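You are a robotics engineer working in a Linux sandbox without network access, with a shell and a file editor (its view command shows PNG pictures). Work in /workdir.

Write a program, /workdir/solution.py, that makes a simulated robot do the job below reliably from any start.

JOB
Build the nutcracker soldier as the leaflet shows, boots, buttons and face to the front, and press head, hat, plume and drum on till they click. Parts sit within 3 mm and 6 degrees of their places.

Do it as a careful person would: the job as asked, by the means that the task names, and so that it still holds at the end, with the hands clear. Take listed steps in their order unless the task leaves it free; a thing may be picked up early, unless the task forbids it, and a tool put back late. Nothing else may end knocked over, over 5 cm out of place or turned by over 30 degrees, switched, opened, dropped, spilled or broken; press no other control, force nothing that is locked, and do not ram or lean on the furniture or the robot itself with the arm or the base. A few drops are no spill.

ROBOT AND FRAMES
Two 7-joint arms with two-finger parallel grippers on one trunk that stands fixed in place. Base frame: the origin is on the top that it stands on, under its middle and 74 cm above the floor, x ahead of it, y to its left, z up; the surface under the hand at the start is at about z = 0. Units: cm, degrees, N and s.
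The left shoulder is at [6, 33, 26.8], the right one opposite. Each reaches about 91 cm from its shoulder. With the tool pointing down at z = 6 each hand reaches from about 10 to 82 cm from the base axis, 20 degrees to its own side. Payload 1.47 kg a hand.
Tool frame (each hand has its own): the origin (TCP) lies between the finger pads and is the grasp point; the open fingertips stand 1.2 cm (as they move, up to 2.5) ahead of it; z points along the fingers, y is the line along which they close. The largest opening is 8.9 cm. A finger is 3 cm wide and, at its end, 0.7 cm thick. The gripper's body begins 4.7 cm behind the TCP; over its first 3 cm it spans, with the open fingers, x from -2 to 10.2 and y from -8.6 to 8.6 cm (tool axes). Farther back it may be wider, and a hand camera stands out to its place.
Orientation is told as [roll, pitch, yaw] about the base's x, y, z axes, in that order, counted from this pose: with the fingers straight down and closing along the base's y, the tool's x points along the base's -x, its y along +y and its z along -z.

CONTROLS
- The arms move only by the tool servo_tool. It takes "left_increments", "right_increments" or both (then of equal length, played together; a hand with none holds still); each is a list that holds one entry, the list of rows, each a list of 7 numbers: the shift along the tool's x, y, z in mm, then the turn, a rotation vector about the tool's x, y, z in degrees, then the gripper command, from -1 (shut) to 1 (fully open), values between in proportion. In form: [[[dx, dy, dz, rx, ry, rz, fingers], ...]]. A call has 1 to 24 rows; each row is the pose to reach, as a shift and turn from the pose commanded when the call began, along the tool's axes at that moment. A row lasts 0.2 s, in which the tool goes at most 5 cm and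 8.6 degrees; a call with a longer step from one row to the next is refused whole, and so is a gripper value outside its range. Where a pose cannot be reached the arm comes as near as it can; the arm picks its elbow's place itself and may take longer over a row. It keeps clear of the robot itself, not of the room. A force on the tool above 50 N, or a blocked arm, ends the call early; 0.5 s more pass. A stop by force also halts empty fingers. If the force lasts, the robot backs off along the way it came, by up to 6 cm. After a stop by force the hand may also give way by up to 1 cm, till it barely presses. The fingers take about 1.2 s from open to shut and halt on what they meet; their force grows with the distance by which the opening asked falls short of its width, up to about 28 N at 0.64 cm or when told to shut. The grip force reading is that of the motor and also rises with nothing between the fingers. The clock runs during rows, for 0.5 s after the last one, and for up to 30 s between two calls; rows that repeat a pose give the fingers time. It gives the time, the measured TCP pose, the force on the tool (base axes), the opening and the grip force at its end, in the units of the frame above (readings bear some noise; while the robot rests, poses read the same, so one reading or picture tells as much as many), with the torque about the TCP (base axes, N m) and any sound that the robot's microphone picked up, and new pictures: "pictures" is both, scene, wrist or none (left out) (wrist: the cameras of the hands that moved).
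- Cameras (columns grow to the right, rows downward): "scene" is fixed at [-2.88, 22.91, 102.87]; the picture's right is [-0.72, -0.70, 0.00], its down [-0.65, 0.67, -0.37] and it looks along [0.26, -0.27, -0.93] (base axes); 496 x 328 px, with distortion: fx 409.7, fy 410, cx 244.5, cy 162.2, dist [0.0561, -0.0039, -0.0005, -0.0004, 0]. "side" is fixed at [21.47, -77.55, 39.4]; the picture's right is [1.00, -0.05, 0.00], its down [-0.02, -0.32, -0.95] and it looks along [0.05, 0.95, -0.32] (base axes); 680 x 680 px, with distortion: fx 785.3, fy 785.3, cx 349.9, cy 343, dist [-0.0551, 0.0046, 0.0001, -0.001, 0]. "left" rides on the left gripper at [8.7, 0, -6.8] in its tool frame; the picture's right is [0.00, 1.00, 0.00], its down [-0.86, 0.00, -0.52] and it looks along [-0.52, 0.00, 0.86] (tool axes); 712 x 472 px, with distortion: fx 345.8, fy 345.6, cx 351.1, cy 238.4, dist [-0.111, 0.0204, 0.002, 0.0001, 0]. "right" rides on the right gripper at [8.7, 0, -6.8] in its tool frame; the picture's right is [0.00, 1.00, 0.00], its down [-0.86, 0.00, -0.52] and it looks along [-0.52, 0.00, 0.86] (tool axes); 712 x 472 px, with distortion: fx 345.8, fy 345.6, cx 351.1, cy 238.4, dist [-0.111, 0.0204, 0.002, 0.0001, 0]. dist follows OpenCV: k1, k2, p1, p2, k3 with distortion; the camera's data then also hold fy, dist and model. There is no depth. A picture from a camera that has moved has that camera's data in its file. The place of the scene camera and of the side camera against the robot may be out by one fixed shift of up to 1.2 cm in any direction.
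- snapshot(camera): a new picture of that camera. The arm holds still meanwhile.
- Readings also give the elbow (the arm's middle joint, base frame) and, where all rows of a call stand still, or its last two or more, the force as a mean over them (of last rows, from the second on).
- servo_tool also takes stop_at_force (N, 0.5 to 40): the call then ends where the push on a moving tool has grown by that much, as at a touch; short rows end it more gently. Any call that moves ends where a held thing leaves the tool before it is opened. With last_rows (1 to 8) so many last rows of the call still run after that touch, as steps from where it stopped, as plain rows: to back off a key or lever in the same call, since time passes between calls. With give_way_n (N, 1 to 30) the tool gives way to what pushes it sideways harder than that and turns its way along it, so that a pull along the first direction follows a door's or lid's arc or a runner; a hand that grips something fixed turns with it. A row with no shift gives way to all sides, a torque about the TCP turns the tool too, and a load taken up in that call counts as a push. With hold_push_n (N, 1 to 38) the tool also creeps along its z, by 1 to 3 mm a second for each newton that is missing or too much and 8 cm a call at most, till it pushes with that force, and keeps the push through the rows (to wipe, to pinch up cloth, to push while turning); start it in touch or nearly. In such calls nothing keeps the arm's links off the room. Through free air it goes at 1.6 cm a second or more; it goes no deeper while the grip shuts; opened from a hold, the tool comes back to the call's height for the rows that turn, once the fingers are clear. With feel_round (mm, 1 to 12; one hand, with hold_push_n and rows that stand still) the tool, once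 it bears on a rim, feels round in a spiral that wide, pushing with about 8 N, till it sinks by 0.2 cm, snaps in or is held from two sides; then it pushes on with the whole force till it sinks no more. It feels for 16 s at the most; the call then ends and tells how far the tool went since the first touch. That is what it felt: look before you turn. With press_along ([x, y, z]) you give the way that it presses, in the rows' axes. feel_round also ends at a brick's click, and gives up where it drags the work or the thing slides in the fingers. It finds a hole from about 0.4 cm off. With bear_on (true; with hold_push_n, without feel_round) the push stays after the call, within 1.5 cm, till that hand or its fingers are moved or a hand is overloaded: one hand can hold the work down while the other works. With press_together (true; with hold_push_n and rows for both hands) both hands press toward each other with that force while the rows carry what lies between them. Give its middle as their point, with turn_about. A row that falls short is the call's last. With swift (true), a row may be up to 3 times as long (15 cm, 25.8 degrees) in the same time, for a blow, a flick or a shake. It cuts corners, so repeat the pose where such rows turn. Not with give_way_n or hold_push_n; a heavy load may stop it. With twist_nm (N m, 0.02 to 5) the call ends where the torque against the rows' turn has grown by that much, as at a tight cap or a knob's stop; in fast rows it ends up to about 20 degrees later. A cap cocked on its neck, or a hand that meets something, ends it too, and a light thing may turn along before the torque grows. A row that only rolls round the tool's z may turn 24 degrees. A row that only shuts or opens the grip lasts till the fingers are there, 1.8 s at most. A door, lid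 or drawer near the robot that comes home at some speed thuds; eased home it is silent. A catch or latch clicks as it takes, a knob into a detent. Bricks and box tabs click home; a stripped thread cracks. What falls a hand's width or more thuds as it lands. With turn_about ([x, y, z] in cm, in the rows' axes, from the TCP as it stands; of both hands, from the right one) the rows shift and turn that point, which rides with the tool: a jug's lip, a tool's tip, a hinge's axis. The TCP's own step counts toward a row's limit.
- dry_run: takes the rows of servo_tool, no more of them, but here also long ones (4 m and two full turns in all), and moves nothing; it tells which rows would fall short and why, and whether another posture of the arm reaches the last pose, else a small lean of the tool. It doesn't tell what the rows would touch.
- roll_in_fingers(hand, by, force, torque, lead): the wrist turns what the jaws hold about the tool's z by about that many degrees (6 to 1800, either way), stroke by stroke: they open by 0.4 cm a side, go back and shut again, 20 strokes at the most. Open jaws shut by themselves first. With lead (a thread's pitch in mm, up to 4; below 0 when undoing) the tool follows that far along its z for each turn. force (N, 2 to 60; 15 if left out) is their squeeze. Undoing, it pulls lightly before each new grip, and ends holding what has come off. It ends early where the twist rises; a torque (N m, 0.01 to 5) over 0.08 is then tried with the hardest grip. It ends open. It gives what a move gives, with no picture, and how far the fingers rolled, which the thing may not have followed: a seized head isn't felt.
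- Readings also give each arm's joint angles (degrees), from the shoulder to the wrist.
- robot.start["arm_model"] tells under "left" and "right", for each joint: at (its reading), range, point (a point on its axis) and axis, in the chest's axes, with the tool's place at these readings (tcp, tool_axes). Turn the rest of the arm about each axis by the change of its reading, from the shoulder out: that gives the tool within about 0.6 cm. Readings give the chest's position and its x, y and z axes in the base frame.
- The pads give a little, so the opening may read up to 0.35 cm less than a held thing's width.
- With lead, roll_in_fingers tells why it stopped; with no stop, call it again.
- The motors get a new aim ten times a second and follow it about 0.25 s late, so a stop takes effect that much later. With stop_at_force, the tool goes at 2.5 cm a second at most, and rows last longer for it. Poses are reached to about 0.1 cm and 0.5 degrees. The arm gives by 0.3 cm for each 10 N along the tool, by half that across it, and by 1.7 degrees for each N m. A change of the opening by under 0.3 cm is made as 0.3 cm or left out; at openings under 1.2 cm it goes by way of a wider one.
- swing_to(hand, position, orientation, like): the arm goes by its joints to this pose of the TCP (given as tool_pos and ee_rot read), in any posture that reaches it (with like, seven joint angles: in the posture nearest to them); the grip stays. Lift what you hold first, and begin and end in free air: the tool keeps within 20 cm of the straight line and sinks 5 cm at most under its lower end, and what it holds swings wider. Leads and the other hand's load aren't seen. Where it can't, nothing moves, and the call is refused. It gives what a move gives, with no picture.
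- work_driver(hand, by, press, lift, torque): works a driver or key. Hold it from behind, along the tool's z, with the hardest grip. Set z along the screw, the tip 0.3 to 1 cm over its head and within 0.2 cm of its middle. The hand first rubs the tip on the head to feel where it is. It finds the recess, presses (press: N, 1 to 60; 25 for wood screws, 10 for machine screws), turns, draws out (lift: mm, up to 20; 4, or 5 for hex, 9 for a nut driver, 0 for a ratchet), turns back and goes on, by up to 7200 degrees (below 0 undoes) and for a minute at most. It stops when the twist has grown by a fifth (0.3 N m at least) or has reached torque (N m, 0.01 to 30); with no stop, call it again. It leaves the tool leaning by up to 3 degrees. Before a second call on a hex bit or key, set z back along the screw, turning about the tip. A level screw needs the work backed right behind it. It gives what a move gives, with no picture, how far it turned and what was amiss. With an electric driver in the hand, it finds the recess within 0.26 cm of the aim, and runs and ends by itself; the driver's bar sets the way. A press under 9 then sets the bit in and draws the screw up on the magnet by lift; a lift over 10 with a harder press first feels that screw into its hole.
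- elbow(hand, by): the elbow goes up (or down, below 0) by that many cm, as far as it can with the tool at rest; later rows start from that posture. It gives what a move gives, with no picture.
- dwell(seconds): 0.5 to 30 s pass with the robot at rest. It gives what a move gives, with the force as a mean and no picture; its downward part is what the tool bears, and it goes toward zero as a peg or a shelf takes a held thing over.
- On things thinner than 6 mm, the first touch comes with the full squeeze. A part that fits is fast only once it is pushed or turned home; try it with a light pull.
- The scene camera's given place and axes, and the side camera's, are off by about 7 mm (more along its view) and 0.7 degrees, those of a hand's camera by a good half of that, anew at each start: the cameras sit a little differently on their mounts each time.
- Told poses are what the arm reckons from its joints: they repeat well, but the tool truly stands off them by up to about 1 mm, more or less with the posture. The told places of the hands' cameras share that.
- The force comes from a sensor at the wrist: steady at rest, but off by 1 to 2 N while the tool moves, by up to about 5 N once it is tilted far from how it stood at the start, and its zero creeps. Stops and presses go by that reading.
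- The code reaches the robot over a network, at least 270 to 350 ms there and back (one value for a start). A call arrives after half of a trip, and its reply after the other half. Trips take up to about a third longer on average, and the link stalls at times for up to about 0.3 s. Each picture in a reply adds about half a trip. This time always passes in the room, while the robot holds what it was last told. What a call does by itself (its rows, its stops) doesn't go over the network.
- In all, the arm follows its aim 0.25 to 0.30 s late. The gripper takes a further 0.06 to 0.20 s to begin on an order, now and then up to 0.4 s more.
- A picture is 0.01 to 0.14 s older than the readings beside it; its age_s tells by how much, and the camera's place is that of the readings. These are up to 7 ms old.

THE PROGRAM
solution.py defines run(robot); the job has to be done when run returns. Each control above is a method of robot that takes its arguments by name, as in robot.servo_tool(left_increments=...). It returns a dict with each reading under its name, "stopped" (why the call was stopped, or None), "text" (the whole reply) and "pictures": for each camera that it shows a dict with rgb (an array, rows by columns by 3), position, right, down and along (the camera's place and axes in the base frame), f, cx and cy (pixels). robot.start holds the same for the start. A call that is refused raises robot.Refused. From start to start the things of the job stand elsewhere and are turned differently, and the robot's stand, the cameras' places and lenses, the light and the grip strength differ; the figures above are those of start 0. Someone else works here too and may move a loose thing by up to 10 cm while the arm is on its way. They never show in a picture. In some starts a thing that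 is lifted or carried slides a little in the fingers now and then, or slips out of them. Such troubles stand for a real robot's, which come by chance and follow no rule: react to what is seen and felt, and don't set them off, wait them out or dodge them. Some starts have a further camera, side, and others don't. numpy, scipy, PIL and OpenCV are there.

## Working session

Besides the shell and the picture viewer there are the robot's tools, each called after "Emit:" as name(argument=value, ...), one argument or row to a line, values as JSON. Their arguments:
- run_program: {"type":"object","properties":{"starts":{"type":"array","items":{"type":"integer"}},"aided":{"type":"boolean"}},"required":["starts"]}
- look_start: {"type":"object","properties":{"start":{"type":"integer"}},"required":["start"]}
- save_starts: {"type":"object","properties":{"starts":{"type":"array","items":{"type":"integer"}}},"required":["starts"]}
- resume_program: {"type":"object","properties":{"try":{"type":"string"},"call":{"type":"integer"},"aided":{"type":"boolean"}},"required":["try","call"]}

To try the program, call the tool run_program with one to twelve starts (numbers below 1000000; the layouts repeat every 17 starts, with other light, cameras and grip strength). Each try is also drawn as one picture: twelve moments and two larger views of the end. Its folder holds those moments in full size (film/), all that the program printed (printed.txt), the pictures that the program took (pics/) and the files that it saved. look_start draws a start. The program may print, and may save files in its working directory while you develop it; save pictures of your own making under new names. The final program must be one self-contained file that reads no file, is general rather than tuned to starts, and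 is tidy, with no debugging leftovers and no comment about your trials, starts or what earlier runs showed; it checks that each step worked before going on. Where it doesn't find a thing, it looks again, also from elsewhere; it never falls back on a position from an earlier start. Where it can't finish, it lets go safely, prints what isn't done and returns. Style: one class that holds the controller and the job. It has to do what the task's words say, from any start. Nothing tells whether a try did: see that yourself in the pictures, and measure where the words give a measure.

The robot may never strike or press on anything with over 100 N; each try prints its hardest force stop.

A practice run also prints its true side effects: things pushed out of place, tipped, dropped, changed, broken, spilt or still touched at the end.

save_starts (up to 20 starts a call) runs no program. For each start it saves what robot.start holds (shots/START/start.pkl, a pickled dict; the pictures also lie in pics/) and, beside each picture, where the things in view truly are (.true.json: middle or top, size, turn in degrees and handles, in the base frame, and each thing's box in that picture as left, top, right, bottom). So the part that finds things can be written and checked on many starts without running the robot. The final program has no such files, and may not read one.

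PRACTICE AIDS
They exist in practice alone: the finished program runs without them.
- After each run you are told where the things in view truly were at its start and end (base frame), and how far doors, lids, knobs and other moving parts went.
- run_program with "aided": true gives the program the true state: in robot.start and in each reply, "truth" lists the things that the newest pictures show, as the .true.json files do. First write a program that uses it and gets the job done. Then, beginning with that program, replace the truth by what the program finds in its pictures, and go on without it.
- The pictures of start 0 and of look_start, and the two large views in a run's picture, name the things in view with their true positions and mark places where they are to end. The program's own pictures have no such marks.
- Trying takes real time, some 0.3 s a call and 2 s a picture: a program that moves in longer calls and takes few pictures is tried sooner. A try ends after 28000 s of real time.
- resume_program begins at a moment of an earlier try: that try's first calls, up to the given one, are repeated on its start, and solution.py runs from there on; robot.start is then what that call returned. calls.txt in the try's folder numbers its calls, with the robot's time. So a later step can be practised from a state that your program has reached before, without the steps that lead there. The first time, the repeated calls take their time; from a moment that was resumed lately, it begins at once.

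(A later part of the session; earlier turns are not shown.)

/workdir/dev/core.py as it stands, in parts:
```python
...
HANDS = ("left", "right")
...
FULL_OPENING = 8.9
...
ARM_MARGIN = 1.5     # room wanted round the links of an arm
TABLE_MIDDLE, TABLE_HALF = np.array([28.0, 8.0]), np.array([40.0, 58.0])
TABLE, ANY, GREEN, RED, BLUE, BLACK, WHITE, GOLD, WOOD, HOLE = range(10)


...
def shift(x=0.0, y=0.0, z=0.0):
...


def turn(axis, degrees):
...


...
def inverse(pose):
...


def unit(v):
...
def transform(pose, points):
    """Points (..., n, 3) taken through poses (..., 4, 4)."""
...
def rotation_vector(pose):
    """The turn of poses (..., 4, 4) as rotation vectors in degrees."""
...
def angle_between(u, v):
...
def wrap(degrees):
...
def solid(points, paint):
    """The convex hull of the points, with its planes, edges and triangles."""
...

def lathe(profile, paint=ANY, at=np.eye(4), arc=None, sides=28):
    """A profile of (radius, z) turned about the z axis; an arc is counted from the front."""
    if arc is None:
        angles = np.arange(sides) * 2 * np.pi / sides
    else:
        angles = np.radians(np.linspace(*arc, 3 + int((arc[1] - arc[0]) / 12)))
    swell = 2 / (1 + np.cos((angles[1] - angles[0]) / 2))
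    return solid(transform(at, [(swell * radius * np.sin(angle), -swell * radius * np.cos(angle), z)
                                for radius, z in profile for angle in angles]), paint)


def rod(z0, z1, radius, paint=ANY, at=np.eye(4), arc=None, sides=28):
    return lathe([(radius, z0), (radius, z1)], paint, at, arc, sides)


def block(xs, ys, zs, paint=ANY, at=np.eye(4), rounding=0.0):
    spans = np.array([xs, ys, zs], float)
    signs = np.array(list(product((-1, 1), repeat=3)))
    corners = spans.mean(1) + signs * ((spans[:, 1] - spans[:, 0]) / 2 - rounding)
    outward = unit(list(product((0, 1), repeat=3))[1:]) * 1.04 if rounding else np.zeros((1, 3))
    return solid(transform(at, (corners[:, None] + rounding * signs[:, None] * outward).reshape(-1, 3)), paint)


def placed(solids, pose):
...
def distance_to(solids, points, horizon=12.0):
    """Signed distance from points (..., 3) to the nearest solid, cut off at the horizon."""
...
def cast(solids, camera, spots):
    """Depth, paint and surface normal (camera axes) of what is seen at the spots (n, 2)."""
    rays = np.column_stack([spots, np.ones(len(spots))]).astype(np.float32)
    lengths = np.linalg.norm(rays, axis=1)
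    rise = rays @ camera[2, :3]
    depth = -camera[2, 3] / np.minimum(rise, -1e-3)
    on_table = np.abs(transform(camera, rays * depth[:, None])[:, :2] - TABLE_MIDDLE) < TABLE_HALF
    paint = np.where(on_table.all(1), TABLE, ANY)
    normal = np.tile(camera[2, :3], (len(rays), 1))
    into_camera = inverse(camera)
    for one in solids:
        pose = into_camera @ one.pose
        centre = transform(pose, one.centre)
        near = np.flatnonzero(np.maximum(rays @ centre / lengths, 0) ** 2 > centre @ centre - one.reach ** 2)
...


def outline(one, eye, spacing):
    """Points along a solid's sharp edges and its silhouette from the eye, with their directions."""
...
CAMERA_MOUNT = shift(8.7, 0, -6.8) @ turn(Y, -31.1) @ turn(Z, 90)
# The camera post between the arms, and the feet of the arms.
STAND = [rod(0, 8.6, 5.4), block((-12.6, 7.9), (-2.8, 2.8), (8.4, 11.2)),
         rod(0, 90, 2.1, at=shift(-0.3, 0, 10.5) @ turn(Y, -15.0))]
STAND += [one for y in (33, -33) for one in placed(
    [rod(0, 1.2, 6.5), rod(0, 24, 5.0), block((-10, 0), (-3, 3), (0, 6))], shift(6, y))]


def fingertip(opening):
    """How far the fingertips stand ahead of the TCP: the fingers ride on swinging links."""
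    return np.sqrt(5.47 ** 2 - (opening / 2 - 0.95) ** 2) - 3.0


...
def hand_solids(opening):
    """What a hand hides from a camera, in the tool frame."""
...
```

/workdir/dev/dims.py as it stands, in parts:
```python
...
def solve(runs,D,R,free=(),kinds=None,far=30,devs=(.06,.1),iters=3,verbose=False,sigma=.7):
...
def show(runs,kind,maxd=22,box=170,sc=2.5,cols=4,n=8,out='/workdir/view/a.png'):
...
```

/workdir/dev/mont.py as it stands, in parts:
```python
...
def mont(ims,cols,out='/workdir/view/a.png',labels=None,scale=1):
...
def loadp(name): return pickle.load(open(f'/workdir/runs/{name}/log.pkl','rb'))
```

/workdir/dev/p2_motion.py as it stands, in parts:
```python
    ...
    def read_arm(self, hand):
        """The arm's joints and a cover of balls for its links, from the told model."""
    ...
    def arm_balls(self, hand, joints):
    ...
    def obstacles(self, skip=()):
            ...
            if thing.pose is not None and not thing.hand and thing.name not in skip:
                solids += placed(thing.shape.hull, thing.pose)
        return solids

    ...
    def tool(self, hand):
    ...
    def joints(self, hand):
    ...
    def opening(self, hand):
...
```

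View /workdir/view/a.png

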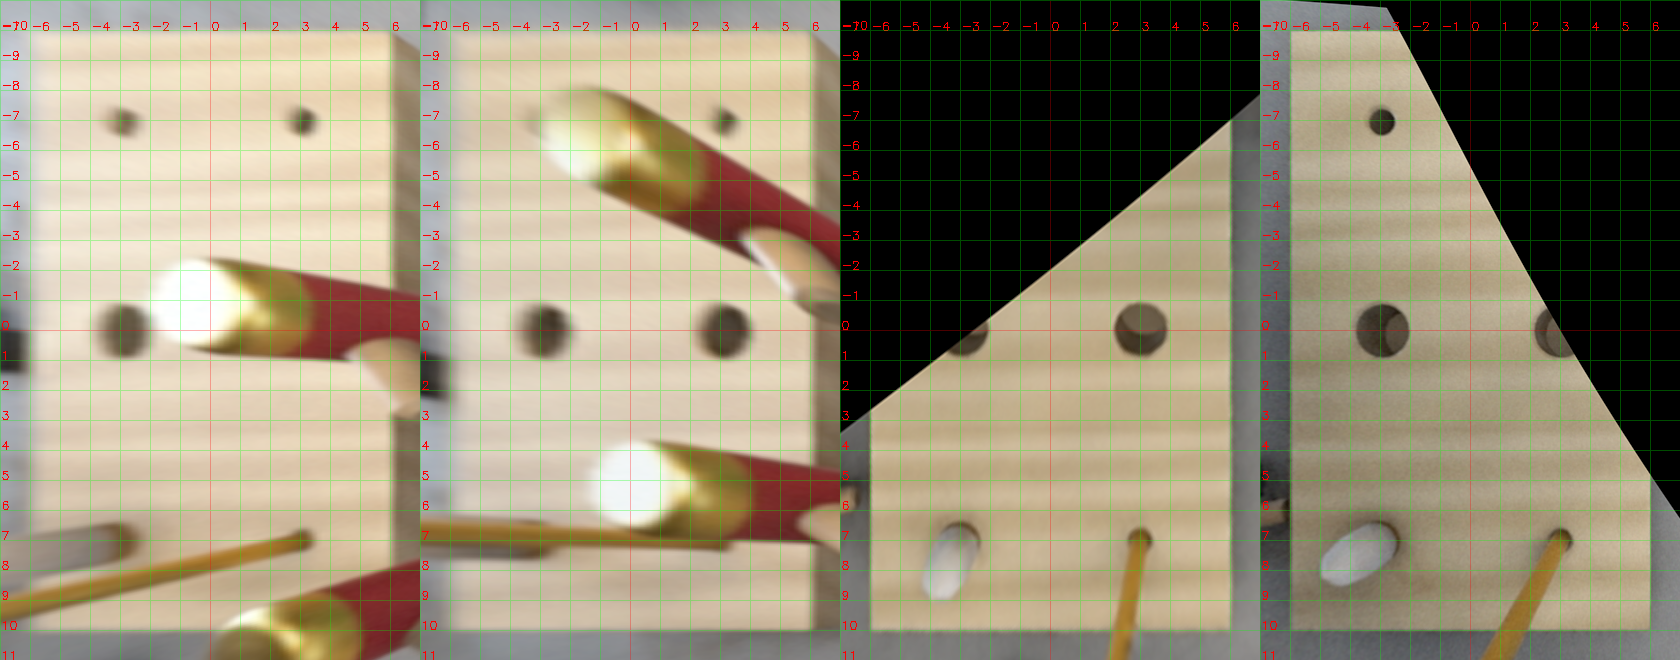

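```bash
cd /workdir/dev; python - <<'E'
s=open('p0_head.py').read()
s=s.replace("""TABLE_MIDDLE, TABLE_HALF = np.array([28.0, 8.0]), np.array([40.0, 58.0])
TABLE, ANY, GREEN, RED, BLUE, BLACK, WHITE, GOLD, WOOD, HOLE = range(10)
""","""TABLE_MIDDLE, TABLE_HALF = np.array([25.0, 10.0]), np.array([38.0, 53.0])

# Paints. ROOM is any dull colour, ANY is any colour at all, and the last two are patterns.
TABLE, GREEN, RED, BLUE, BLACK, WHITE, GOLD, WOOD, SKIN, HOLE, ROOM, ANY, BUSY, BRUSHES = range(14)

# A paint's colour as logarithms against the table's: lightness, red/green and blue/green.
# Then its spread in lightness, in depth of colour and in hue.
COLOURS = np.array([[-0.03, 0.002, -0.003, 0.20, 0.04, 0.025], [-0.38, -0.45, -0.30, 0.32, 0.17, 0.05],
                    [-0.60, 0.95, 0.04, 0.34, 0.25, 0.07], [-0.65, -0.21, 0.31, 0.27, 0.16, 0.06],
                    [-0.95, 0.00, 0.035, 0.34, 0.07, 0.05], [0.33, 0.012, -0.03, 0.27, 0.045, 0.03],
                    [-0.40, 0.22, -0.68, 0.38, 0.19, 0.06], [0.10, 0.13, -0.23, 0.32, 0.05, 0.035],
                    [0.00, 0.19, -0.20, 0.36, 0.07, 0.045], [-1.20, 0.00, -0.01, 0.30, 0.30, 0.30]])
""")
s=s.replace("paint = np.where(on_table.all(1), TABLE, ANY)","paint = np.where(on_table.all(1), TABLE, ROOM)")
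s=s.replace("def lathe(profile, paint=ANY,","def lathe(profile, paint=ROOM,").replace("radius, paint=ANY, at","radius, paint=ROOM, at").replace("zs, paint=ANY, at","zs, paint=ROOM, at")
open('p0_head.py','w').write(s)
E
cat > p0b_shapes.py <<'E'
# --------------------------------------------------------------------------- the things

def rounded(radius, z, bend):
    """The profile of a rounded end at z; the bend is below 0 at a lower end."""
    return [(radius - abs(bend) * (1 - np.cos(angle)), z - bend * (1 - np.sin(angle)))
            for angle in np.radians([0, 30, 60, 90])]


def peg(root, end, radius=0.4, chamfer=0.1, at=np.eye(4)):
    profile = [(radius, root), (radius, end - np.sign(end - root) * chamfer), (radius - chamfer, end)]
    return lathe(profile, SKIN, at, sides=16)


def bore(x, y, z, radius):
    return rod(z - 0.1, z + 0.003, radius, HOLE, shift(x, y), sides=16)


def dot(radius, degrees, z, size, paint):
    """A round mark on a cylinder, so many degrees from its front."""
    ring = np.arange(12) * np.pi / 6
    angles = np.radians(degrees) + size * np.cos(ring) / radius
    return solid(np.column_stack([radius * np.sin(angles), -radius * np.cos(angles),
                                  z + size * np.sin(ring)]), paint)


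def bound(z0, z1, radius, at=np.eye(4)):
    return rod(z0, z1, radius, at=at, sides=16)


def shape(solids, bounds, key, balls=(), grain=0.45, **traits):
    """A kind of thing.

    solids: how it looks. bounds: the room it takes. key: a paint and the height on its axis
    where that paint stands out. balls: (x, y, z, radius) that cover it while it is carried.
    Its surface is sampled about a grain apart.
    """
    random = np.random.default_rng(0)
    surface = []
    for one in solids:
        areas = np.linalg.norm(np.cross(*(one.triangles[:, 1:] - one.triangles[:, :1]).swapaxes(0, 1)), axis=1) / 2
        face = np.searchsorted(np.cumsum(areas), np.arange(grain ** 2 / 2, areas.sum(), grain ** 2))
        points = np.einsum("ni,nij->nj", random.dirichlet([1, 1, 1], len(face)), one.triangles[face])
        bare = distance_to(solids, points + 0.03 * one.normals[face]) > 0.028
        surface.append(np.column_stack([points, one.normals[face], np.full(len(face), one.paint)])[bare])
    surface = np.vstack(surface)
    corners = np.vstack([one.points for one in solids])
    traits = {"turns_freely": False, "tilts": None, "width": 0.0, **traits}
    return Record(solids=solids, bounds=bounds, key=key, balls=np.array(balls), grain=grain,
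                  points=surface[:, :3], normals=surface[:, 3:6], paints=surface[:, 6].astype(int),
                  corners=corners[ConvexHull(corners).vertices], height=corners[:, 2].max(), **traits)


def column(z0, z1, radius):
    count = 1 + int(np.ceil((z1 - z0) / radius))
    return [(0, 0, z, 1.1 * radius) for z in np.linspace(z0, z1, count)]


def drum_balls(z0, z1, radius):
    return [((radius - 0.7) * np.cos(angle), (radius - 0.7) * np.sin(angle), z, 0.85)
            for angle in np.arange(12) * np.pi / 6 for z in np.linspace(z0 + 0.7, z1 - 0.7, 3)]


PLINTH_TOP, RACK_TOP = 1.8, 2.4
ARM_PEG = shift(z=6.0) @ turn(Y, -90)
BOARD = shift(0, -9.65, 0) @ turn(X, -30)

# tilts: the range in which a thing may lie. width and shaft: the diameter and the stretch of
# the axis where it can be gripped. holds: the heights at which the pads are tried.
SHAPES = {
    "leaflet": shape(
        [block((-21, 21), (0, 0.3), (0, 30.5), BUSY, BOARD)],
        [block((-21.5, 21.5), (-0.3, 3), (0, 31), at=BOARD), block((-21, 21), (0, 12), (0, 16)),
         block((-90, 90), (12, 30), (0, 120))], (BUSY, 0.0), grain=2.5),
    "tin": shape([rod(0, 11.8, 5.4, BUSY)], [bound(0, 12.3, 6.0)], (BUSY, 10.0), grain=1.3, turns_freely=True),
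    "glass": shape([rod(4, 16, 1.6, BRUSHES)], [bound(0, 15.5, 4.6), bound(14, 25, 6.0)], (BRUSHES, 10.0),
                   grain=1.0, turns_freely=True),
    "rack": shape(
        [block((-6, 6), (-10, 10), (0, RACK_TOP), WOOD)]
        + [bore(x, y, RACK_TOP, radius) for x in (-3, 3) for y, radius in ((-7, 0.43), (0, 0.9))],
        [block((-6, 6), (-10, 10), (0, RACK_TOP))], (WOOD, RACK_TOP), grain=0.9),
    "plinth": shape(
        [block((-7, 7), (-5.2, 5.2), (0, PLINTH_TOP), GREEN), block((-6.6, 6.6), (-5.22, -5.1), (0.65, 1.1), GOLD),
         peg(PLINTH_TOP, 3.1, at=shift(4.3, -2.8)), bore(1.25, 0.8, PLINTH_TOP, 0.43),
         bore(-1.25, 0.8, PLINTH_TOP, 0.43), bore(-5.6, -1.2, PLINTH_TOP, 0.33)],
        [block((-7, 7), (-5.2, 5.2), (0, PLINTH_TOP)), bound(PLINTH_TOP, 3.1, 0.4, shift(4.3, -2.8))],
        (GREEN, PLINTH_TOP), grain=0.5),
    "leg": shape(
        [peg(1.3, 0), peg(8.3, 9.6), rod(1.3, 1.4, 1.05, WHITE), rod(1.31, 4.5, 1.06, BLACK),
         rod(4.5, 4.8, 1.08, GOLD), rod(4.8, 8.3, 1.05, WHITE),
         block((-0.9, 0.9), (-2.05, -0.2), (1.35, 2.33), BLACK, rounding=0.38)],
        [bound(0, 9.6, 0.4), bound(1.3, 8.3, 1.05), block((-0.9, 0.9), (-2.1, 0), (1.3, 2.4))],
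        (BLACK, 3.0), column(2.2, 7.4, 1.05) + column(0.45, 1.2, 0.4) + column(8.4, 9.15, 0.4)
        + [(x, -1.5, 1.9, 0.6) for x in (-0.4, 0.4)],
        grain=0.4, tilts=(50, 130), width=2.1, shaft=(2.8, 8.3), holds=(6.9, 5.9)),
    "coat": shape(
        [lathe([(2.6, 0)] + rounded(2.6, 6.4, 0.3), RED), rod(0.01, 0.33, 2.63, GOLD), rod(1.2, 2.1, 2.62, BLACK),
         peg(6.4, 7.7), block((-0.57, 0.57), (-2.67, -2.3), (1.1, 2.2), GOLD)]
        + [dot(2.63, side * angle, z, size, paint) for side in (-1, 1) for angle, z, size, paint in
           ((90, 5.1, 0.43, HOLE), (31.5, 5.15, 0.25, GOLD), (27.2, 4.07, 0.25, GOLD), (22.7, 3.0, 0.25, GOLD))]
        + [rod(z - 0.08, z + 0.08, 2.625, GOLD, arc=(-22, 22)) for z in (3.0, 4.07, 5.15)],
        [bound(0, 6.4, 2.6), bound(6.4, 7.7, 0.4)], (RED, 4.0), drum_balls(0, 6.4, 2.6) + column(6.6, 7.3, 0.4),
        grain=0.4, tilts=(88, 92), width=5.2, shaft=(2.3, 6.1), holds=(4.2, 3.4)),
    "arm": shape(
        [lathe(rounded(0.76, 0, -0.43) + [(0.76, 1.4)], WHITE), rod(1.4, 2.1, 0.85, GOLD), rod(2.1, 6.88, 0.82, RED),
         lathe([(0.84, 6.88)] + rounded(0.84, 7.4, 0.22), GOLD), peg(0.6, 2.46, chamfer=0.17, at=ARM_PEG)],
        [bound(0, 7.4, 0.83), bound(0, 2.46, 0.4, ARM_PEG)], (RED, 4.5),
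        column(0.8, 6.6, 0.82) + [(x, 0, 6, 0.45) for x in (-1.3, -2.05)],
        grain=0.3, tilts=(85, 105), width=1.65, shaft=(2.2, 7.2), holds=(5.6, 4.8)),
    "head": shape(
        [rod(0, 3.8, 2.1, SKIN), rod(0.32, 3.7, 2.19, WHITE, arc=(70, 290)), peg(3.8, 5.1),
         block((-0.3, 0.3), (-2.64, -1.7), (1.7, 2.8), SKIN, rounding=0.2),
         block((-0.85, 0.85), (-2.44, -1.5), (0, 0.8), WHITE, rounding=0.18),
         rod(0.86, 1.28, 2.12, WHITE, arc=(-19, 19)), rod(1.35, 1.65, 2.12, BLACK, arc=(-22, 22))]
        + [dot(2.12, side * 23.3, 2.72, 0.23, BLUE) for side in (-1, 1)],
        [bound(0, 3.8, 2.15), bound(3.8, 5.1, 0.4), block((-0.3, 0.3), (-2.66, -1.7), (1.7, 2.8)),
         block((-0.85, 0.85), (-2.44, -1.5), (0, 0.8))], (SKIN, 2.0),
        drum_balls(0, 3.8, 2.2) + column(4.0, 4.7, 0.4) + [(0, -2.2, 2.25, 0.6)],
        grain=0.35, tilts=(86, 94), width=4.3, shaft=(0.3, 3.7), holds=(1.9, 2.5)),
    "hat": shape(
        [lathe([(2.29, 0)] + rounded(2.28, 3.8, 0.18), BLACK), rod(0.01, 0.73, 2.31, GOLD),
         rod(3.1, 3.45, 2.31, GOLD), bore(0, 0, 3.8, 0.38)],
        [bound(0, 3.8, 2.3)], (BLACK, 2.0), drum_balls(0, 3.8, 2.3),
        tilts=(88, 92), turns_freely=True, width=4.6, shaft=(0.2, 3.6), holds=(1.8, 2.4)),
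    "drum": shape(
        [rod(0, 2.4, 1.8, BLUE), rod(0.01, 0.35, 1.84, GOLD), rod(2.4, 2.75, 1.84, GOLD),
         rod(2.4, 2.77, 1.77, WHITE)],
        [bound(0, 2.8, 1.82)], (BLUE, 1.4), drum_balls(0, 2.8, 1.82),
        grain=0.4, tilts=(88, 92), turns_freely=True, width=3.65, shaft=(0.1, 2.7), holds=(1.5, 2.0)),
    "plume": shape(
        [peg(1.2, 0, 0.3, 0.08), rod(1.2, 1.46, 0.7, GOLD, sides=16),
         lathe([(0.69, 1.46), (0.71, 2.45), (0.56, 3.2), (0.08, 3.86)], WHITE, sides=16)],
        [bound(0, 1.2, 0.3), bound(1.2, 3.86, 0.7)], (WHITE, 2.5), column(0.35, 1.0, 0.3) + column(1.9, 3.1, 0.7),
        grain=0.2, tilts=(70, 110), turns_freely=True, width=1.4, shaft=(1.2, 3.4), holds=(2.45, 2.75)),
    "staff": shape(
        [rod(0, 13.4, 0.3, GOLD, sides=16), lathe([(0.68, 13.4), (0.7, 14.8), (0.18, 15.6)], GOLD, sides=16)],
        [bound(0, 13.4, 0.3), bound(13.4, 15.6, 0.7)], (GOLD, 9.0), column(0.35, 13.0, 0.32) + column(14, 14.9, 0.7),
        grain=0.3, tilts=(86, 90), turns_freely=True, width=0.6, shaft=(3.0, 13.0), holds=(10.0, 8.5, 7.0)),
}


# ---------------------------------------------------------------------------- pictures

GRID_STEP = 1 / 190
GRID = np.stack(np.meshgrid(np.arange(-215, 216), np.arange(-135, 136)), -1) * GRID_STEP


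def to_pixels(view, spots):
    """Pixels for spots, which are (x / z, y / z) in the camera's axes."""
    k1, k2, p1, p2, k3 = view.distortion
    x, y = spots[..., 0], spots[..., 1]
    r = x * x + y * y
    scale = 1 + r * (k1 + r * (k2 + r * k3))
    bent = np.stack([x * scale + 2 * p1 * x * y + p2 * (r + 2 * x * x),
                     y * scale + 2 * p2 * x * y + p1 * (r + 2 * y * y)], -1)
    return (bent * view.focal + view.middle).astype(np.float32)


def in_picture(view, spots, border):
    pixels = to_pixels(view, spots)
    return ((pixels > border) & (pixels < np.array(view.rgb.shape[1::-1]) - 1 - border)
            & (np.abs(spots) < 1.25)).all(-1)


def tones(rgb):
    logs = np.log(np.maximum(rgb, 0).astype(np.float32) + 10)
    return np.stack([logs.mean(-1), logs[..., 0] - logs[..., 1], logs[..., 2] - logs[..., 1]], -1)


def paint_costs(tone):
    """How unlikely tones (..., 3) are for each paint up to ANY, along a new first axis."""
    costs = []
    for light, red, blue, *spreads in COLOURS.tolist():
        along = unit([red, blue]).tolist()
        d_red, d_blue = tone[..., 1] - red, tone[..., 2] - blue
        offsets = tone[..., 0] - light, d_red * along[0] + d_blue * along[1], d_blue * along[0] - d_red * along[1]
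        square = sum((offset / spread) ** 2 for offset, spread in zip(offsets, spreads))
        costs.append(np.minimum(3.5 * np.log1p(square / 4) + float(np.log(np.prod(spreads))), 0))
    costs.append(np.minimum.reduce([costs[paint] for paint in (TABLE, BLACK, WHITE, WOOD, SKIN)]))
    costs.append(np.minimum.reduce(costs))
    return np.array(costs, np.float32)


def rate_colours(view):
    """Fills in the cost of each paint over the grid, against the table as this picture shows it."""
    pixels = to_pixels(view, GRID)
    tone = tones(cv2.remap(cv2.GaussianBlur(view.rgb, (0, 0), 0.7), pixels, None, cv2.INTER_LINEAR))
    bare = (view.behind == TABLE) & (view.depth > 0)
    bare = bare if bare.sum() > 2000 else view.depth > 20
    hue = np.median(tone[bare], axis=0)[1:]
    view.table = np.median(tone[bare & (np.abs(tone[..., 1:] - hue).sum(-1) < 0.12)], axis=0)
    costs = paint_costs(tone - view.table)
    slope = ndimage.gaussian_filter(ndimage.gaussian_gradient_magnitude(tone[..., 0], 1.0), 1.5)
    busy = np.maximum(np.log(slope / 0.018 + 1e-3), costs[TABLE] - np.minimum(costs[WHITE], -3))
    brushes = ndimage.minimum_filter(np.minimum(costs[RED], costs[BLUE]), 7)
    view.costs = np.concatenate([costs, [costs[TABLE] - np.clip(busy, -1.5, 1.5), brushes]]).astype(np.float16)


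def grid_cells(camera, points):
    """The grid cell in which each point appears (0 if in none), and its depth."""
    seen = transform(inverse(camera).astype(np.float32), points)
    depth = np.maximum(seen[..., 2], 1)
    rows, columns = GRID.shape[:2]
    column_ = (seen[..., 0] / (depth * GRID_STEP) + columns / 2).astype(int)
    row = (seen[..., 1] / (depth * GRID_STEP) + rows / 2).astype(int)
    inside = (column_ > 0) & (column_ < columns) & (row > 0) & (row < rows) & (depth > 3)
    return np.where(inside, row * columns + column_, 0), depth


def gain_at(view, paints, cells, depth):
    """How much better the paints explain these cells than what is known to be there."""
    costs = view.costs.reshape(len(view.costs), -1)
    gain = costs[view.behind.ravel()[cells], cells].astype(np.float32) - costs[paints, cells]
    free = view.depth.ravel()[cells] > depth - 0.4
    return np.clip(gain, -3, 3) * free, free


def model_edges(solids, scene, view, camera):
    """The edges that these solids should show in the view, with the paints on either side."""
    pixel = 1 / view.focal[0]
    eye = camera[:3, 3]
    spacing = 4 * pixel * np.linalg.norm(transform(solids[0].pose, solids[0].centre) - eye)
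    points, along = map(np.vstack, zip(*[outline(one, eye, spacing) for one in solids]))
    seen = transform(inverse(camera), points)
    spots = seen[:, :2] / np.maximum(seen[:, 2:], 0.1)
    keep = (seen[:, 2] > 3) & in_picture(view, spots, 6)
    points, seen, spots, along = points[keep], seen[keep], spots[keep], along[keep] @ camera[:3, :3]
    across = unit(along[:, :2] - spots * along[:, 2:])[:, ::-1] * [1, -1]
    probes = spots + pixel * np.array([-1.8, -0.4, 0, 0.4, 1.8])[:, None, None] * across
    depth, paint, normal = (found.reshape(5, len(spots), *found.shape[1:])
                            for found in cast(scene, camera, probes.reshape(-1, 2)))
    contrast = ((paint[1] != paint[3]) | (angle_between(normal[1], normal[3]) > 60)
                | (np.abs(depth[1] - depth[3]) > 1))
    keep = (depth[2] > seen[:, 2] - 0.12) & (paint[0] == paint[1]) & (paint[3] == paint[4]) & contrast
    return Record(points=points[keep], spots=spots[keep], across=across[keep], paints=paint[::4, keep])


def match_edges(view, edges, reach):
    """Finds each edge in the picture within so many pixels: sets its 'found' and its 'weight'."""
    pixel, count = 1 / view.focal[0], len(edges.spots)
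    offsets = np.arange(-reach - 3, reach + 3.1, 0.5)
    probes = edges.spots[:, None] + pixel * offsets[:, None] * edges.across[:, None]
    aside = 1.2 * pixel * edges.across[:, None, ::-1] * [-1, 1]
    profile = np.mean([cv2.remap(view.rgb, to_pixels(view, probes + side * aside), None, cv2.INTER_CUBIC,
                                 borderMode=cv2.BORDER_REPLICATE) for side in (-1, 0, 1)], axis=0)
    slope = 2 * np.linalg.norm(ndimage.gaussian_filter1d(profile, 1.6, axis=1, order=1), axis=2)
    strength = slope / (profile.mean(2) + 30)
    costs, each = paint_costs(tones(profile) - view.table), np.arange(count)
    doubt = 0
    for paints, step in zip(np.minimum(edges.paints, ANY), (4, -4)):
        excess = np.roll(costs[paints, each] - costs[ANY], step, axis=1)
        doubt += np.minimum(excess, np.where(np.isin(paints, (TABLE, ROOM)), 2.0, 4.0)[:, None])
    peaks = (slope >= np.roll(slope, 1, 1)) & (slope > np.roll(slope, -1, 1)) & (np.abs(offsets) <= reach)
    merit = peaks * np.minimum(strength, 0.1) * np.exp(-(offsets / reach) ** 2 - 0.4 * doubt)
    best = merit.argmax(1).clip(1, len(offsets) - 2)
    before, here, after = (slope[each, best + step] for step in (-1, 0, 1))
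    offset = offsets[best] + 0.25 * (before - after) / np.minimum(before - 2 * here + after, -1e-6)
    edges.found = edges.spots + pixel * offset.clip(-reach, reach)[:, None] * edges.across
    edges.weight = (np.clip((strength[each, best] - 0.015) / 0.04, 0, 1) * (merit[each, best] > 0)
                    / (1 + (doubt[each, best] / 4) ** 2))


def twist(six):
    """A pose from a shift and a rotation vector."""
    return shift(*six[:3]) @ turn(six[3:], 1.0)


def untwist(pose):
    return np.concatenate([pose[:3, 3], rotation_vector(pose)])


def spins(axis, degrees):
    poses = np.tile(np.eye(4), (len(degrees), 1, 1))
    poses[:, :3, :3] = Rotation.from_rotvec(np.outer(degrees, axis), degrees=True).as_matrix()
    return poses


def resting(shape_, rests):
    """Poses on the table for rests (n, 5): x and y of the key, heading, tilt and spin."""
    poses = spins(Z, rests[:, 2]) @ spins(X, rests[:, 3]) @ spins(Z, rests[:, 4])
    poses[:, :2, 3] = rests[:, :2] - shape_.key[1] * poses[:, :2, 2]
    poses[:, 2, 3] = -(poses[:, 2, :3] @ shape_.corners.T).min(1)
    return poses


E
cat > p1_class.py <<'E'
class Builder:
    """The controller of both arms, and the job."""

    def __init__(self, robot):
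        self.robot = robot
        self.state = robot.start
        self.arms = {hand: self.read_arm(hand) for hand in HANDS}
        self.asked = {hand: FULL_OPENING for hand in HANDS}
        self.mount = {hand: CAMERA_MOUNT for hand in HANDS}
        self.random = np.random.default_rng(0)
        self.things = {name: Record(name=name, shape=SHAPES[name.split()[-1]], pose=None, hand=None, grip=None,
                                    built=False) for name in THINGS}

E
cat > p3_vision.py <<'E'
    # -------------------------------------------------------------------------- seeing

    def view_from(self, hand, picture):
        """A picture of this hand's camera, with what of the robot is in its way."""
        robot = STAND + [one for each in HANDS for one in placed(hand_solids(self.opening(each)), self.tool(each))]
        for each in HANDS:
            for centre in self.arm_balls(each, self.joints(each)[None])[0]:
                robot += placed([LINK], shift(*centre))
        return Record(hand=hand, tool=self.tool(hand), rgb=picture["rgb"], robot=robot, off=np.eye(4),
                      focal=np.array([picture["f"], picture.get("fy", picture["f"])]),
                      middle=np.array([picture["cx"], picture["cy"]]),
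                      distortion=picture.get("dist", [0.0] * 5), costs=None)

    def camera(self, view):
        return view.tool @ self.mount[view.hand] @ view.off

    def scene(self, skip=()):
        return [one for thing in self.things.values() if thing.pose is not None and thing.name not in skip
                and thing.name != "glass" for one in placed(thing.shape.solids, thing.pose)]

    def backdrop(self, views, skip=()):
        """Works out what each view would show without the skipped things."""
        for view in views:
            view.depth = np.where(in_picture(view, GRID, 1), np.inf, 0).astype(np.float32)
            view.depth[0, 0], view.behind = 0, np.full(GRID.shape[:2], ANY, np.uint8)
            self.cover(view, view.robot + self.scene(skip))
            if view.costs is None:
                rate_colours(view)

    def cover(self, view, solids):
        depth, paint, _ = cast(solids, self.camera(view), GRID.reshape(-1, 2))
        nearer = (depth < view.depth.ravel()).reshape(view.depth.shape)
        view.depth[nearer], view.behind[nearer] = depth[nearer.ravel()], np.minimum(paint, ANY)[nearer.ravel()]

    def likeness(self, shape_, poses, views, thinning=1):
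        """For each pose, how well the shape explains the views, and how much of it they show."""
        points = transform(poses, shape_.points[::thinning]).astype(np.float32)
        normals = (shape_.normals[::thinning] @ np.swapaxes(poses[:, :3, :3], 1, 2)).astype(np.float32)
        total, shown = np.zeros((2, len(poses)))
        for view in views:
            camera = self.camera(view)
            cells, depth = grid_cells(camera, points)
            gain, free = gain_at(view, shape_.paints[::thinning], cells, depth)
            facing = np.einsum("nmi,nmi->nm", normals, camera[:3, 3].astype(np.float32) - points)
            area = np.maximum(facing, 0) / depth ** 3 * (thinning * (shape_.grain / GRID_STEP) ** 2)
            total += (gain * area).sum(1)
            shown += (free * area).sum(1)
        return total, shown

    def key_spots(self, paint, height, views, region, count):
        """The places of a region ((x0, x1), (y0, y1)) where a paint stands out most at this height."""
        places = np.stack(np.meshgrid(*(np.arange(*span, 0.5) for span in region), [height]), -1)[:, :, 0]
        total = np.zeros(places.shape[:2])
        for view in views:
            total += np.maximum(gain_at(view, paint, *grid_cells(self.camera(view), places))[0], -0.7)
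        total = ndimage.gaussian_filter(total, 1.5)
        peaks = total == ndimage.maximum_filter(total, 5)
        return places[peaks][np.argsort(-total[peaks])[:count], :2]

    def refine_rests(self, shape_, rests, spread, views, tilts):
        """Improves rests by random search; gives the best one's likeness and pose."""
        spread = np.array(spread, float)
        for keep, scale, thinning in ((12, 1, 4), (10, 0.7, 3), (6, 0.5, 2), (4, 0.3, 2), (3, 0.2, 1), (2, 0.1, 1)):
            rests = rests[np.argsort(-self.likeness(shape_, resting(shape_, rests), views, thinning)[0])[:keep]]
            rests = rests[:, None] + scale * spread * np.insert(self.random.normal(size=(len(rests), 24, 5)), 0, 0, 1)
            rests[..., 3] = rests[..., 3].clip(*tilts)
            merit = self.likeness(shape_, resting(shape_, rests.reshape(-1, 5)), views, thinning)[0]
            rests = rests[np.arange(len(rests)), merit.reshape(len(rests), -1).argmax(1)]
        poses = resting(shape_, rests)
        merit = self.likeness(shape_, poses, views)[0]
        return merit.max(), poses[merit.argmax()]

    def search(self, thing, views, region):
        """The pose in a region that explains the views best, standing or lying."""
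        shape_, found = thing.shape, []
        paint, height = shape_.key
        turns = [0] if shape_.turns_freely else np.arange(0, 360, 20)
        swivel = 0 if shape_.turns_freely else 15
        if thing.name == "leaflet":
            rests = np.array(list(product(np.arange(*region[0], 3), np.arange(*region[1], 4), (-98, -90, -82), [0], [0])))
            return self.refine_rests(shape_, rests, (1.5, 2.5, 4, 0, 0), views, (0, 0))[1]
        if thing.name not in ("staff", "plume"):
            spots = self.key_spots(paint, height, views, region, 6)
            rests = np.array([(*spot, heading, 0, 0) for spot in spots for heading in turns])
            wide = max(0.5, np.ptp(shape_.corners[:, 0]) / 7)
            found.append(self.refine_rests(shape_, rests, (wide, wide, swivel, 0, 0), views, (0, 0)))
            if not shape_.turns_freely:
                poses = found[0][1] @ spins(Z, np.arange(0, 360, 4))
                merit = self.likeness(shape_, poses, views)[0]
                found[0] = merit.max(), poses[merit.argmax()]
        if shape_.tilts:
            spots = self.key_spots(paint, max(shape_.width / 2, 1.0), views, region, 5)
            rests = np.array([(*spot, heading, 90, spin) for spot in spots
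                              for heading in range(0, 360, 20) for spin in turns[::5]])
            merit, pose = self.refine_rests(shape_, rests, (0.6, 0.6, 12, np.ptp(shape_.tilts) / 7, 3 * swivel),
                                            views, shape_.tilts)
            found.append((0.95 * merit, pose))
        for pose in self.rack_stands(thing):
            poses = pose @ spins(Z, turns)
            merit = self.likeness(shape_, poses, views)[0]
            found.append((2 * merit.max() if thing.name in ("staff", "plume") else merit.max(), poses[merit.argmax()]))
        return max(found, key=lambda pair: pair[0])[1]

    def rack_stands(self, thing):
        """The poses in which the rack's holes hold this thing."""
        rack = self.things["rack"].pose
        holes = {"leg": (-7, RACK_TOP - 1.3), "arm": (0, 0.5), "staff": (7, 0.5), "plume": (7, RACK_TOP - 1.2)}
        if rack is None or thing.name.split()[-1] not in holes:
            return []
        y, z = holes[thing.name.split()[-1]]
        return [rack @ shift(x, y, z) for x in (-3, 3)]

    def fit(self, slacks, views, reaches=(5, 3, 2), calibrate=False):
        """Fits things to the edges in the views. Gives, for each, the share of its edges found.

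        slacks: for each thing's name, how far it may be off along and about its own axes.
        Each camera may be slightly off too, and with calibrate so may the cameras' mounts.
        """
        things = [self.things[name] for name in slacks]
        middles = [shift(z=thing.shape.height / 2) for thing in things]
        count = len(things)
        frames = ([thing.pose @ middle for thing, middle in zip(things, middles)] + [view.off for view in views]
                  + [self.mount[hand] for hand in HANDS])
        priors = frames[:count] + [np.eye(4)] * len(views) + frames[-2:]
        for reach in reaches:
            loose = 0.4 if calibrate and reach > 4 else 1.0
            stiffness = np.concatenate([*slacks.values(), *[loose * ARM_SLACK] * len(views),
                                        *[MOUNT_SLACK * (1 if calibrate else 1e-3)] * 2]) ** -2.0
            scene, matches = self.scene(), []
            for (v, view), (t, thing) in product(enumerate(views), enumerate(things)):
                edges = model_edges(placed(thing.shape.solids, thing.pose), scene + view.robot, view, self.camera(view))
                if len(edges.spots) >= 8:
                    match_edges(view, edges, reach)
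                    edges.points = transform(inverse(frames[t]), edges.points)
                    matches.append((view, edges, (t, count + v, count + len(views) + HANDS.index(view.hand))))
            for width in np.maximum(reach / np.array([2.5, 4.0, 6.0]), 0.6):
                normal = np.diag(stiffness)
                pull = -stiffness * np.concatenate([untwist(inverse(a) @ b) for a, b in zip(priors, frames)])
                for view, edges, (t, v, m) in matches:
                    rates = self.edge_rates(view, edges, inverse(view.tool @ frames[m] @ frames[v]) @ frames[t])
                    slots = np.add.outer(6 * np.array([t, v, m]), np.arange(6)).ravel()
                    weight = 2 * edges.weight / (1 + (edges.miss / width) ** 2) ** 1.5
                    normal[np.ix_(slots, slots)] += rates.T @ (weight[:, None] * rates)
                    pull[slots] += rates.T @ (weight * edges.miss)
                steps = np.linalg.solve(normal, pull).reshape(-1, 6)
                frames = [pose @ twist(step) for pose, step in zip(frames, steps)]
            for thing, pose, middle in zip(things, frames, middles):
                thing.pose = pose @ inverse(middle)
            for view, pose in zip(views, frames[count:]):
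                view.off = pose
            self.mount.update(zip(HANDS, frames[-2:]) if calibrate else {})
        shares = {}
        for t, thing in enumerate(things):
            hits = [(np.abs(edges.miss) < 1) & (edges.weight > 0.2) for _, edges, slots in matches if slots[0] == t]
            shares[thing.name] = np.concatenate(hits).mean() if hits else 0.0
        return shares

    @staticmethod
    def edge_rates(view, edges, pose):
        """Sets the edges' misses in pixels; gives their rates for the thing, the view and the mount."""
        seen = transform(pose, edges.points)
        spots = seen[:, :2] / seen[:, 2:]
        edges.miss = view.focal[0] * np.sum((edges.found - spots) * edges.across, 1)
        rate = view.focal[0] * np.column_stack([edges.across, -np.sum(edges.across * spots, 1)]) / seen[:, 2:]
        own = rate @ pose[:3, :3]
        camera = -np.hstack([rate, np.radians(np.cross(seen, rate))])
        return np.hstack([own, np.radians(np.cross(edges.points, own)), camera, camera])

    @staticmethod
    def resting_slack(thing):
        """How far a loose thing may be off: one that stands on the table only slides and turns."""
        if thing.pose[2, 2] > 0.999 and abs(thing.pose[2, 3]) < 0.1:
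            return np.array([1.0, 1.0, 0.004, 0.04, 0.04, 15.0])
        return np.array([0.5, 0.5, 0.5, 4.0, 4.0, 15.0])

    def find_all(self, views):
        """Finds every thing in the survey views, and with that the true mounts of the cameras."""
        self.backdrop(views)
        for thing in self.things.values():
            thing.pose = self.search(thing, views, REGIONS.get(thing.name, PARTS_REGION))
            if thing.name == "plinth":
                slabs = {name: self.resting_slack(self.things[name]) for name in ("rack", "plinth")}
                self.fit(slabs, views, (10, 7, 5, 3), calibrate=True)
                self.backdrop(views, skip=slabs)
                for name in slabs:
                    self.face_right_way(self.things[name], views)
                self.backdrop(views)
            elif thing.name != "glass":
                for view in views:
                    self.cover(view, placed(thing.shape.solids, thing.pose))
        slacks = {name: self.resting_slack(thing) for name, thing in self.things.items() if name not in REGIONS}
        return self.fit(slacks, views, (4, 3, 2), calibrate=True)

    def face_right_way(self, thing, views):
        """Tells a slab from the same turned by half a turn, by its holes and what stands in them."""
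        poses = thing.pose @ spins(Z, [0, 180])
        if thing.name == "rack":
            merit = [self.likeness(SHAPES["staff"], pose @ [shift(x, 7, 0.5) for x in (-3, 3)], views)[0].max()
                     for pose in poses]
        else:
            merit = self.likeness(MARKS, poses, views)[0]
        thing.pose = poses[np.argmax(merit)]

E
python - <<'E'
s=open('p0b_shapes.py').read()
s=s.replace('''

# ---------------------------------------------------------------------------- pictures
''','''MARKS = shape(SHAPES["plinth"].solids[1:], [], None, grain=0.15)

# In the order in which they are looked for, with the regions of those that are only in the way.
THINGS = ("leaflet", "rack", "plinth", "tin", "glass", "staff", "plume", "coat", "hat", "drum", "head",
          "one leg", "other leg", "one arm", "other arm")
REGIONS = {"leaflet": ((42, 74), (-14, 26)), "tin": ((18, 54), (-54, -26)), "glass": ((18, 56), (42, 74))}
PARTS_REGION = ((-12, 64), (-44, 62))


# ---------------------------------------------------------------------------- pictures

# How far (cm and degrees) a camera may be off in one picture, and on its mount.
ARM_SLACK = np.array([0.025] * 3 + [0.035] * 3)
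MOUNT_SLACK = np.array([0.4] * 6)''')
open('p0b_shapes.py','w').write(s)
s=open('p0_head.py').read()
s=s.replace('''

def fingertip(''','''LINK = block((-5, 5), (-5, 5), (-5, 5), rounding=3.5)


def fingertip(''')
s=s.replace("STAND = [rod(0, 8.6, 5.4), block","STAND = [rod(0, 8.6, 5.4, sides=16), block").replace("rod(0, 90, 2.1, at=shift(-0.3, 0, 10.5) @ turn(Y, -15.0))]","rod(0, 90, 2.1, at=shift(-0.3, 0, 10.5) @ turn(Y, -15.0), sides=12)]").replace("[rod(0, 1.2, 6.5), rod(0, 24, 5.0), block((-10, 0), (-3, 3), (0, 6))], shift(6, y))]","[rod(0, 1.2, 6.5, sides=16), rod(0, 24, 5.0, sides=16), block((-10, 0), (-3, 3), (0, 6))], shift(6, y))]")
open('p0_head.py','w').write(s)
s=open('p2_motion.py').read().replace("thing.shape.hull","thing.shape.bounds"); open('p2_motion.py','w').write(s.rstrip('\n')+'\n\n')
E
cat > mk.sh <<'E'
cd /workdir/dev; cat p0_head.py p0b_shapes.py p1_class.py p2_motion.py p3_vision.py $(ls p4_job.py 2>/dev/null) > core.py
E
sh mk.sh; cat > tv.py <<'E'
from core import *
import pickle,sys,time,glob
from mont import mont,loadp
OFF=dict(leg=(0,-.5),arm=(-.81,0),head=(0,-.24))
NAMES={'leaflet':'leaflet','plinth':'plinth','leg':'leg','coat':'coat','arm':'arm','head':'head','plume':'plume','soldier hat':'hat','staff':'staff','drum':'drum','rack':'rack','tin':'tin','glass':'glass'}
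def kind_of(n): return next((k for w,k in NAMES.items() if w in n),None)
def centre(t):
    k=t.name.split()[-1]; return transform(t.pose,[*OFF.get(k,(0,0)),t.shape.height/2])
def compare(t,T):
    k=t.name.split()[-1]; c=centre(t); C=[q for q in T if kind_of(q['name'])==k]
    if not C: return None
    q=min(C,key=lambda q:np.linalg.norm(c[:2]-q['centre'][:2])); d=c-q['centre']
    if k in('leaflet','glass','tin'): d[2]=0
    dy=0 if t.shape.turns_freely else wrap(np.degrees(np.arctan2(t.pose[1,0],t.pose[0,0]))-q['yaw'])
    return d,dy,angle_between(t.pose[:3,2],Z)-q['tilt'],q
def overlay(b,v,names=None):
    im=v.rgb.copy(); sc=b.scene()+v.robot
    for t in b.things.values():
        if t.pose is None or names and t.name not in names: continue
        e=model_edges(placed(t.shape.solids,t.pose),sc,v,b.camera(v))
        for p in to_pixels(v,e.spots): cv2.circle(im,(int(p[0]*16),int(p[1]*16)),12,(0,255,255),-1,cv2.LINE_AA,4)
    return im
def load(name,tags=('survey',)):
    L=loadp(name); b=Builder(Record(start=L[0][1])); V=[]
    for t,r in L:
        if t in tags:
            for h,p in r.get('pictures',{}).items(): b.state=r; V.append(b.view_from(h,p))
    return b,V
if __name__=='__main__':
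  for s in sys.argv[1:]:
    n=f'006_start{s}'; b,V=load(n); M,T=pickle.load(open(f'/workdir/runs/{n}/mount.pkl','rb')); t0=time.time()
    q=b.find_all(V); out=[]
    for t in b.things.values():
        c=compare(t,T)
        if c is None: out.append('%s?%s'%(t.name,np.round(t.pose[:2,3]))); continue
        d,dy,dt,_=c; lim=1 if t.name in REGIONS else .2
        if np.linalg.norm(d)>lim or abs(dy)>5 or abs(dt)>4 or q.get(t.name,1)<.6: out.append('%s d=%s yaw %.0f tilt %.0f q %.2f'%(t.name,np.round(d,1),dy,dt,q.get(t.name,1)))
    e=[untwist(inverse(shift(-.08,0,-.04)@CAMERA_MOUNT@M[h])@b.mount[h]) for h in HANDS]
    print(s,'%.0fs'%(time.time()-t0),'mount %.2f %.2f'%(np.abs(e)[:,:3].max(),np.abs(e)[:,3:].max()),'minq %.2f'%min(q.values()),'; '.join(out),flush=True)
  mont([overlay(b,v) for v in V],4,scale=.68)
E
export OMP_NUM_THREADS=1 OPENBLAS_NUM_THREADS=1; python tv.py 0 1 3 5 6 8 & python tv.py 9 10 11 12 13 14 > /tmp/b.txt; wait; cat /tmp/b.txt
```

```text
0 7s mount 0.06 0.03 minq 0.27 leaflet d=[-2.1  0.1  0. ] yaw -3 tilt 0 q 1.00; tin d=[0.6 1.5 0. ] yaw 0 tilt 0 q 1.00; glass d=[0.9 0.9 0. ] yaw 0 tilt 0 q 1.00; plume d=[ 0.1  0.1 -0.1] yaw 0 tilt 4 q 0.87; coat d=[-0.1  0.  -0.1] yaw 148 tilt 0 q 0.82; hat d=[28.5 71.5  0.2] yaw 0 tilt 88 q 0.36; one leg d=[12.3 20.8  0.6] yaw 159 tilt -20 q 0.44; other leg d=[31.   5.7  1.6] yaw -166 tilt -27 q 0.27
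1 7s mount 0.51 0.31 minq 0.00 leaflet d=[-14.7   0.2   0. ] yaw 4 tilt 0 q 1.00; rack d=[ 0. -0.  0.] yaw -180 tilt 0 q 0.96; plinth d=[ 6.1  3.6 -0. ] yaw -41 tilt 0 q 0.50; tin d=[-0.3  3.4  0. ] yaw 0 tilt 0 q 1.00; glass?[39. 55.]; staff d=[-53.6 -50.4  -8. ] yaw 0 tilt 89 q 0.59; plume d=[-12.3 -53.7  -2.3] yaw 0 tilt 70 q 0.00; coat d=[-0.   0.  -0.1] yaw -33 tilt 0 q 0.89; other leg d=[10.  -0.3  1. ] yaw 85 tilt -19 q 0.24
3 7s mount 0.10 0.12 minq 0.16 leaflet d=[-25.6   2.6   0. ] yaw -8 tilt 0 q 1.00; glass d=[3.3 5.  0. ] yaw 0 tilt 0 q 1.00; staff d=[-49.4 -55.4  -7.7] yaw 0 tilt 87 q 0.16; plume d=[-17.1 -47.   -2.3] yaw 0 tilt 70 q 0.24; coat d=[-0.  -0.  -0.1] yaw -28 tilt 0 q 0.91; drum d=[-34.9  53.6   0.5] yaw 0 tilt 90 q 0.22; head d=[-32.4  20.4   0.7] yaw 25 tilt -90 q 0.29; other leg d=[-35.9   5.6  -3.2] yaw 121 tilt 79 q 0.28; other arm d=[-54.1  -6.8  -2.2] yaw -112 tilt 90 q 0.35
5 7s mount 0.06 0.05 minq 0.00 leaflet d=[-20.5   1.8   0. ] yaw 3 tilt 0 q 1.00; plinth d=[ 3.6  0.5 -0. ] yaw -89 tilt 0 q 0.00; tin d=[0.7 1.3 0. ] yaw 0 tilt 0 q 1.00; glass?[39. 51.]; staff d=[-49.4 -45.   -8. ] yaw 0 tilt 90 q 0.46; plume d=[-13.8 -45.7  -2.3] yaw 0 tilt 104 q 0.00; coat d=[-0.  -0.1 -0.1] yaw -65 tilt 0 q 0.80; drum d=[22.9 18.3  0.5] yaw 0 tilt 88 q 0.41; other leg d=[ 10.4 -28.4   0. ] yaw -6 tilt 0 q 0.40
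6 7s mount 0.62 0.20 minq 0.18 leaflet d=[-1.   0.8  0. ] yaw -2 tilt 0 q 1.00; tin d=[-0.8  2.6  0. ] yaw 0 tilt 0 q 1.00; glass d=[1.3 0.4 0. ] yaw 0 tilt 0 q 1.00; head d=[22.6 87.3  0.7] yaw -158 tilt -4 q 0.18
8 7s mount 0.35 0.45 minq 0.00 leaflet d=[-23.8   8.    0. ] yaw 3 tilt 0 q 1.00; plinth d=[-0.  -0.1 -0. ] yaw -180 tilt 0 q 0.99; tin d=[-0.5 -2.9  0. ] yaw 0 tilt 0 q 1.00; glass d=[1.4 1.4 0. ] yaw 0 tilt 0 q 1.00; staff d=[-0.2 -0.2 -0. ] yaw 0 tilt -1 q 0.00; plume d=[-11.8 -50.3  -2.5] yaw 0 tilt 74 q 0.20; hat d=[24.4 -3.5  0.3] yaw 0 tilt 89 q 0.27; drum d=[-42.   60.9   0.4] yaw 0 tilt 91 q 0.03; head d=[-38.  -11.7   0.4] yaw -22 tilt -1 q 0.37; other leg d=[ 0.5 -0.6  0.5] yaw 180 tilt 0 q 0.75; other arm d=[ 15.2 -17.9  -2.6] yaw -46 tilt 90 q 0.44
9 7s mount 0.23 0.16 minq 0.00 leaflet d=[-20.7   4.3   0. ] yaw 10 tilt 0 q 1.00; rack d=[0.1 0.  0. ] yaw 180 tilt 0 q 0.83; plinth d=[19.7 -4.3 -0. ] yaw -135 tilt 0 q 0.30; glass?[42. 65.]; staff d=[-47.5 -47.9  -7.9] yaw 0 tilt 89 q 0.48; plume d=[-17.3 -51.6  -2.2] yaw 0 tilt 69 q 0.21; drum d=[ 2.2 50.9 -0. ] yaw 0 tilt 0 q 0.00; head d=[-30.8  46.6   0.6] yaw 41 tilt 4 q 0.42; one leg d=[-0.2 -0.3  0.8] yaw 167 tilt 1 q 0.83; other leg d=[0.6 0.3 0. ] yaw -62 tilt 0 q 0.90; other arm d=[17.1 -6.5  0. ] yaw -150 tilt 0 q 0.00
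10 7s mount 0.11 0.06 minq 0.00 leaflet d=[-6.5  2.2  0. ] yaw 13 tilt 0 q 1.00; glass d=[1.6 7.7 0. ] yaw 0 tilt 0 q 1.00; plume d=[  0.1 -55.4  -2.3] yaw 0 tilt 70 q 0.00; coat d=[-0.  -0.1 -0. ] yaw 7 tilt 0 q 0.90; one leg d=[0.8 0.6 0. ] yaw 135 tilt 0 q 0.80; other leg d=[0.4 0.  1. ] yaw 177 tilt 0 q 0.88
11 7s mount 0.27 0.24 minq 0.00 leaflet d=[-20.4  14.6   0. ] yaw 10 tilt 0 q 1.00; plinth d=[ 1.4  1.9 -0.1] yaw 90 tilt 0 q 1.00; glass d=[3.5 5.5 0. ] yaw 0 tilt 0 q 1.00; staff d=[-51.4 -65.4  -8. ] yaw 0 tilt 89 q 0.41; plume d=[-15.7 -54.8  -2.3] yaw 0 tilt 70 q 0.00; coat d=[-3.3 -4.6 -0. ] yaw 96 tilt 0 q 0.00; other leg d=[ 0.1 -0.1  0.1] yaw -178 tilt 0 q 0.79
12 7s mount 0.14 0.14 minq 0.00 leaflet d=[-24.7  -1.2   0. ] yaw 16 tilt 0 q 1.00; plinth d=[ 3.1  2.9 -0. ] yaw -32 tilt 0 q 0.00; tin d=[-0.2  2.1  0. ] yaw 0 tilt 0 q 1.00; glass d=[7.3 8.1 0. ] yaw 0 tilt 0 q 1.00; plume d=[-17.1 -50.9  -2.3] yaw 0 tilt 70 q 0.00; coat d=[ 0.1  0.1 -0.1] yaw 14 tilt 0 q 0.87; one leg d=[-0.2  0.1  0. ] yaw 37 tilt 0 q 0.85; other leg d=[ 4.9 -4.6 -2.2] yaw 157 tilt 68 q 0.25; other arm d=[26.2 28.2  0. ] yaw -35 tilt 0 q 0.29
13 7s mount 0.66 0.81 minq 0.00 leaflet d=[-1.3 -0.1  0. ] yaw -0 tilt 0 q 1.00; glass d=[2.2 8.8 0. ] yaw 0 tilt 0 q 1.00; plume d=[-11.9 -56.5  -2.3] yaw 0 tilt 65 q 0.00; hat d=[39.8 55.3  0.5] yaw 0 tilt 90 q 0.06; one leg d=[25.7 10.8 -1.2] yaw 104 tilt 50 q 0.05
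14 7s mount 0.17 0.19 minq 0.21 leaflet d=[-8.1 -5.2  0. ] yaw -15 tilt 0 q 1.00; glass d=[4. 7. 0.] yaw 0 tilt 0 q 1.00; plume d=[ -6.2 -54.2  -2.6] yaw 0 tilt 71 q 0.24; coat d=[-0.  -0.1 -0. ] yaw 111 tilt 0 q 0.86; hat d=[-55.   26.9   0.2] yaw 0 tilt 86 q 0.22; head d=[-38.   25.4   0.7] yaw -103 tilt -90 q 0.21
```

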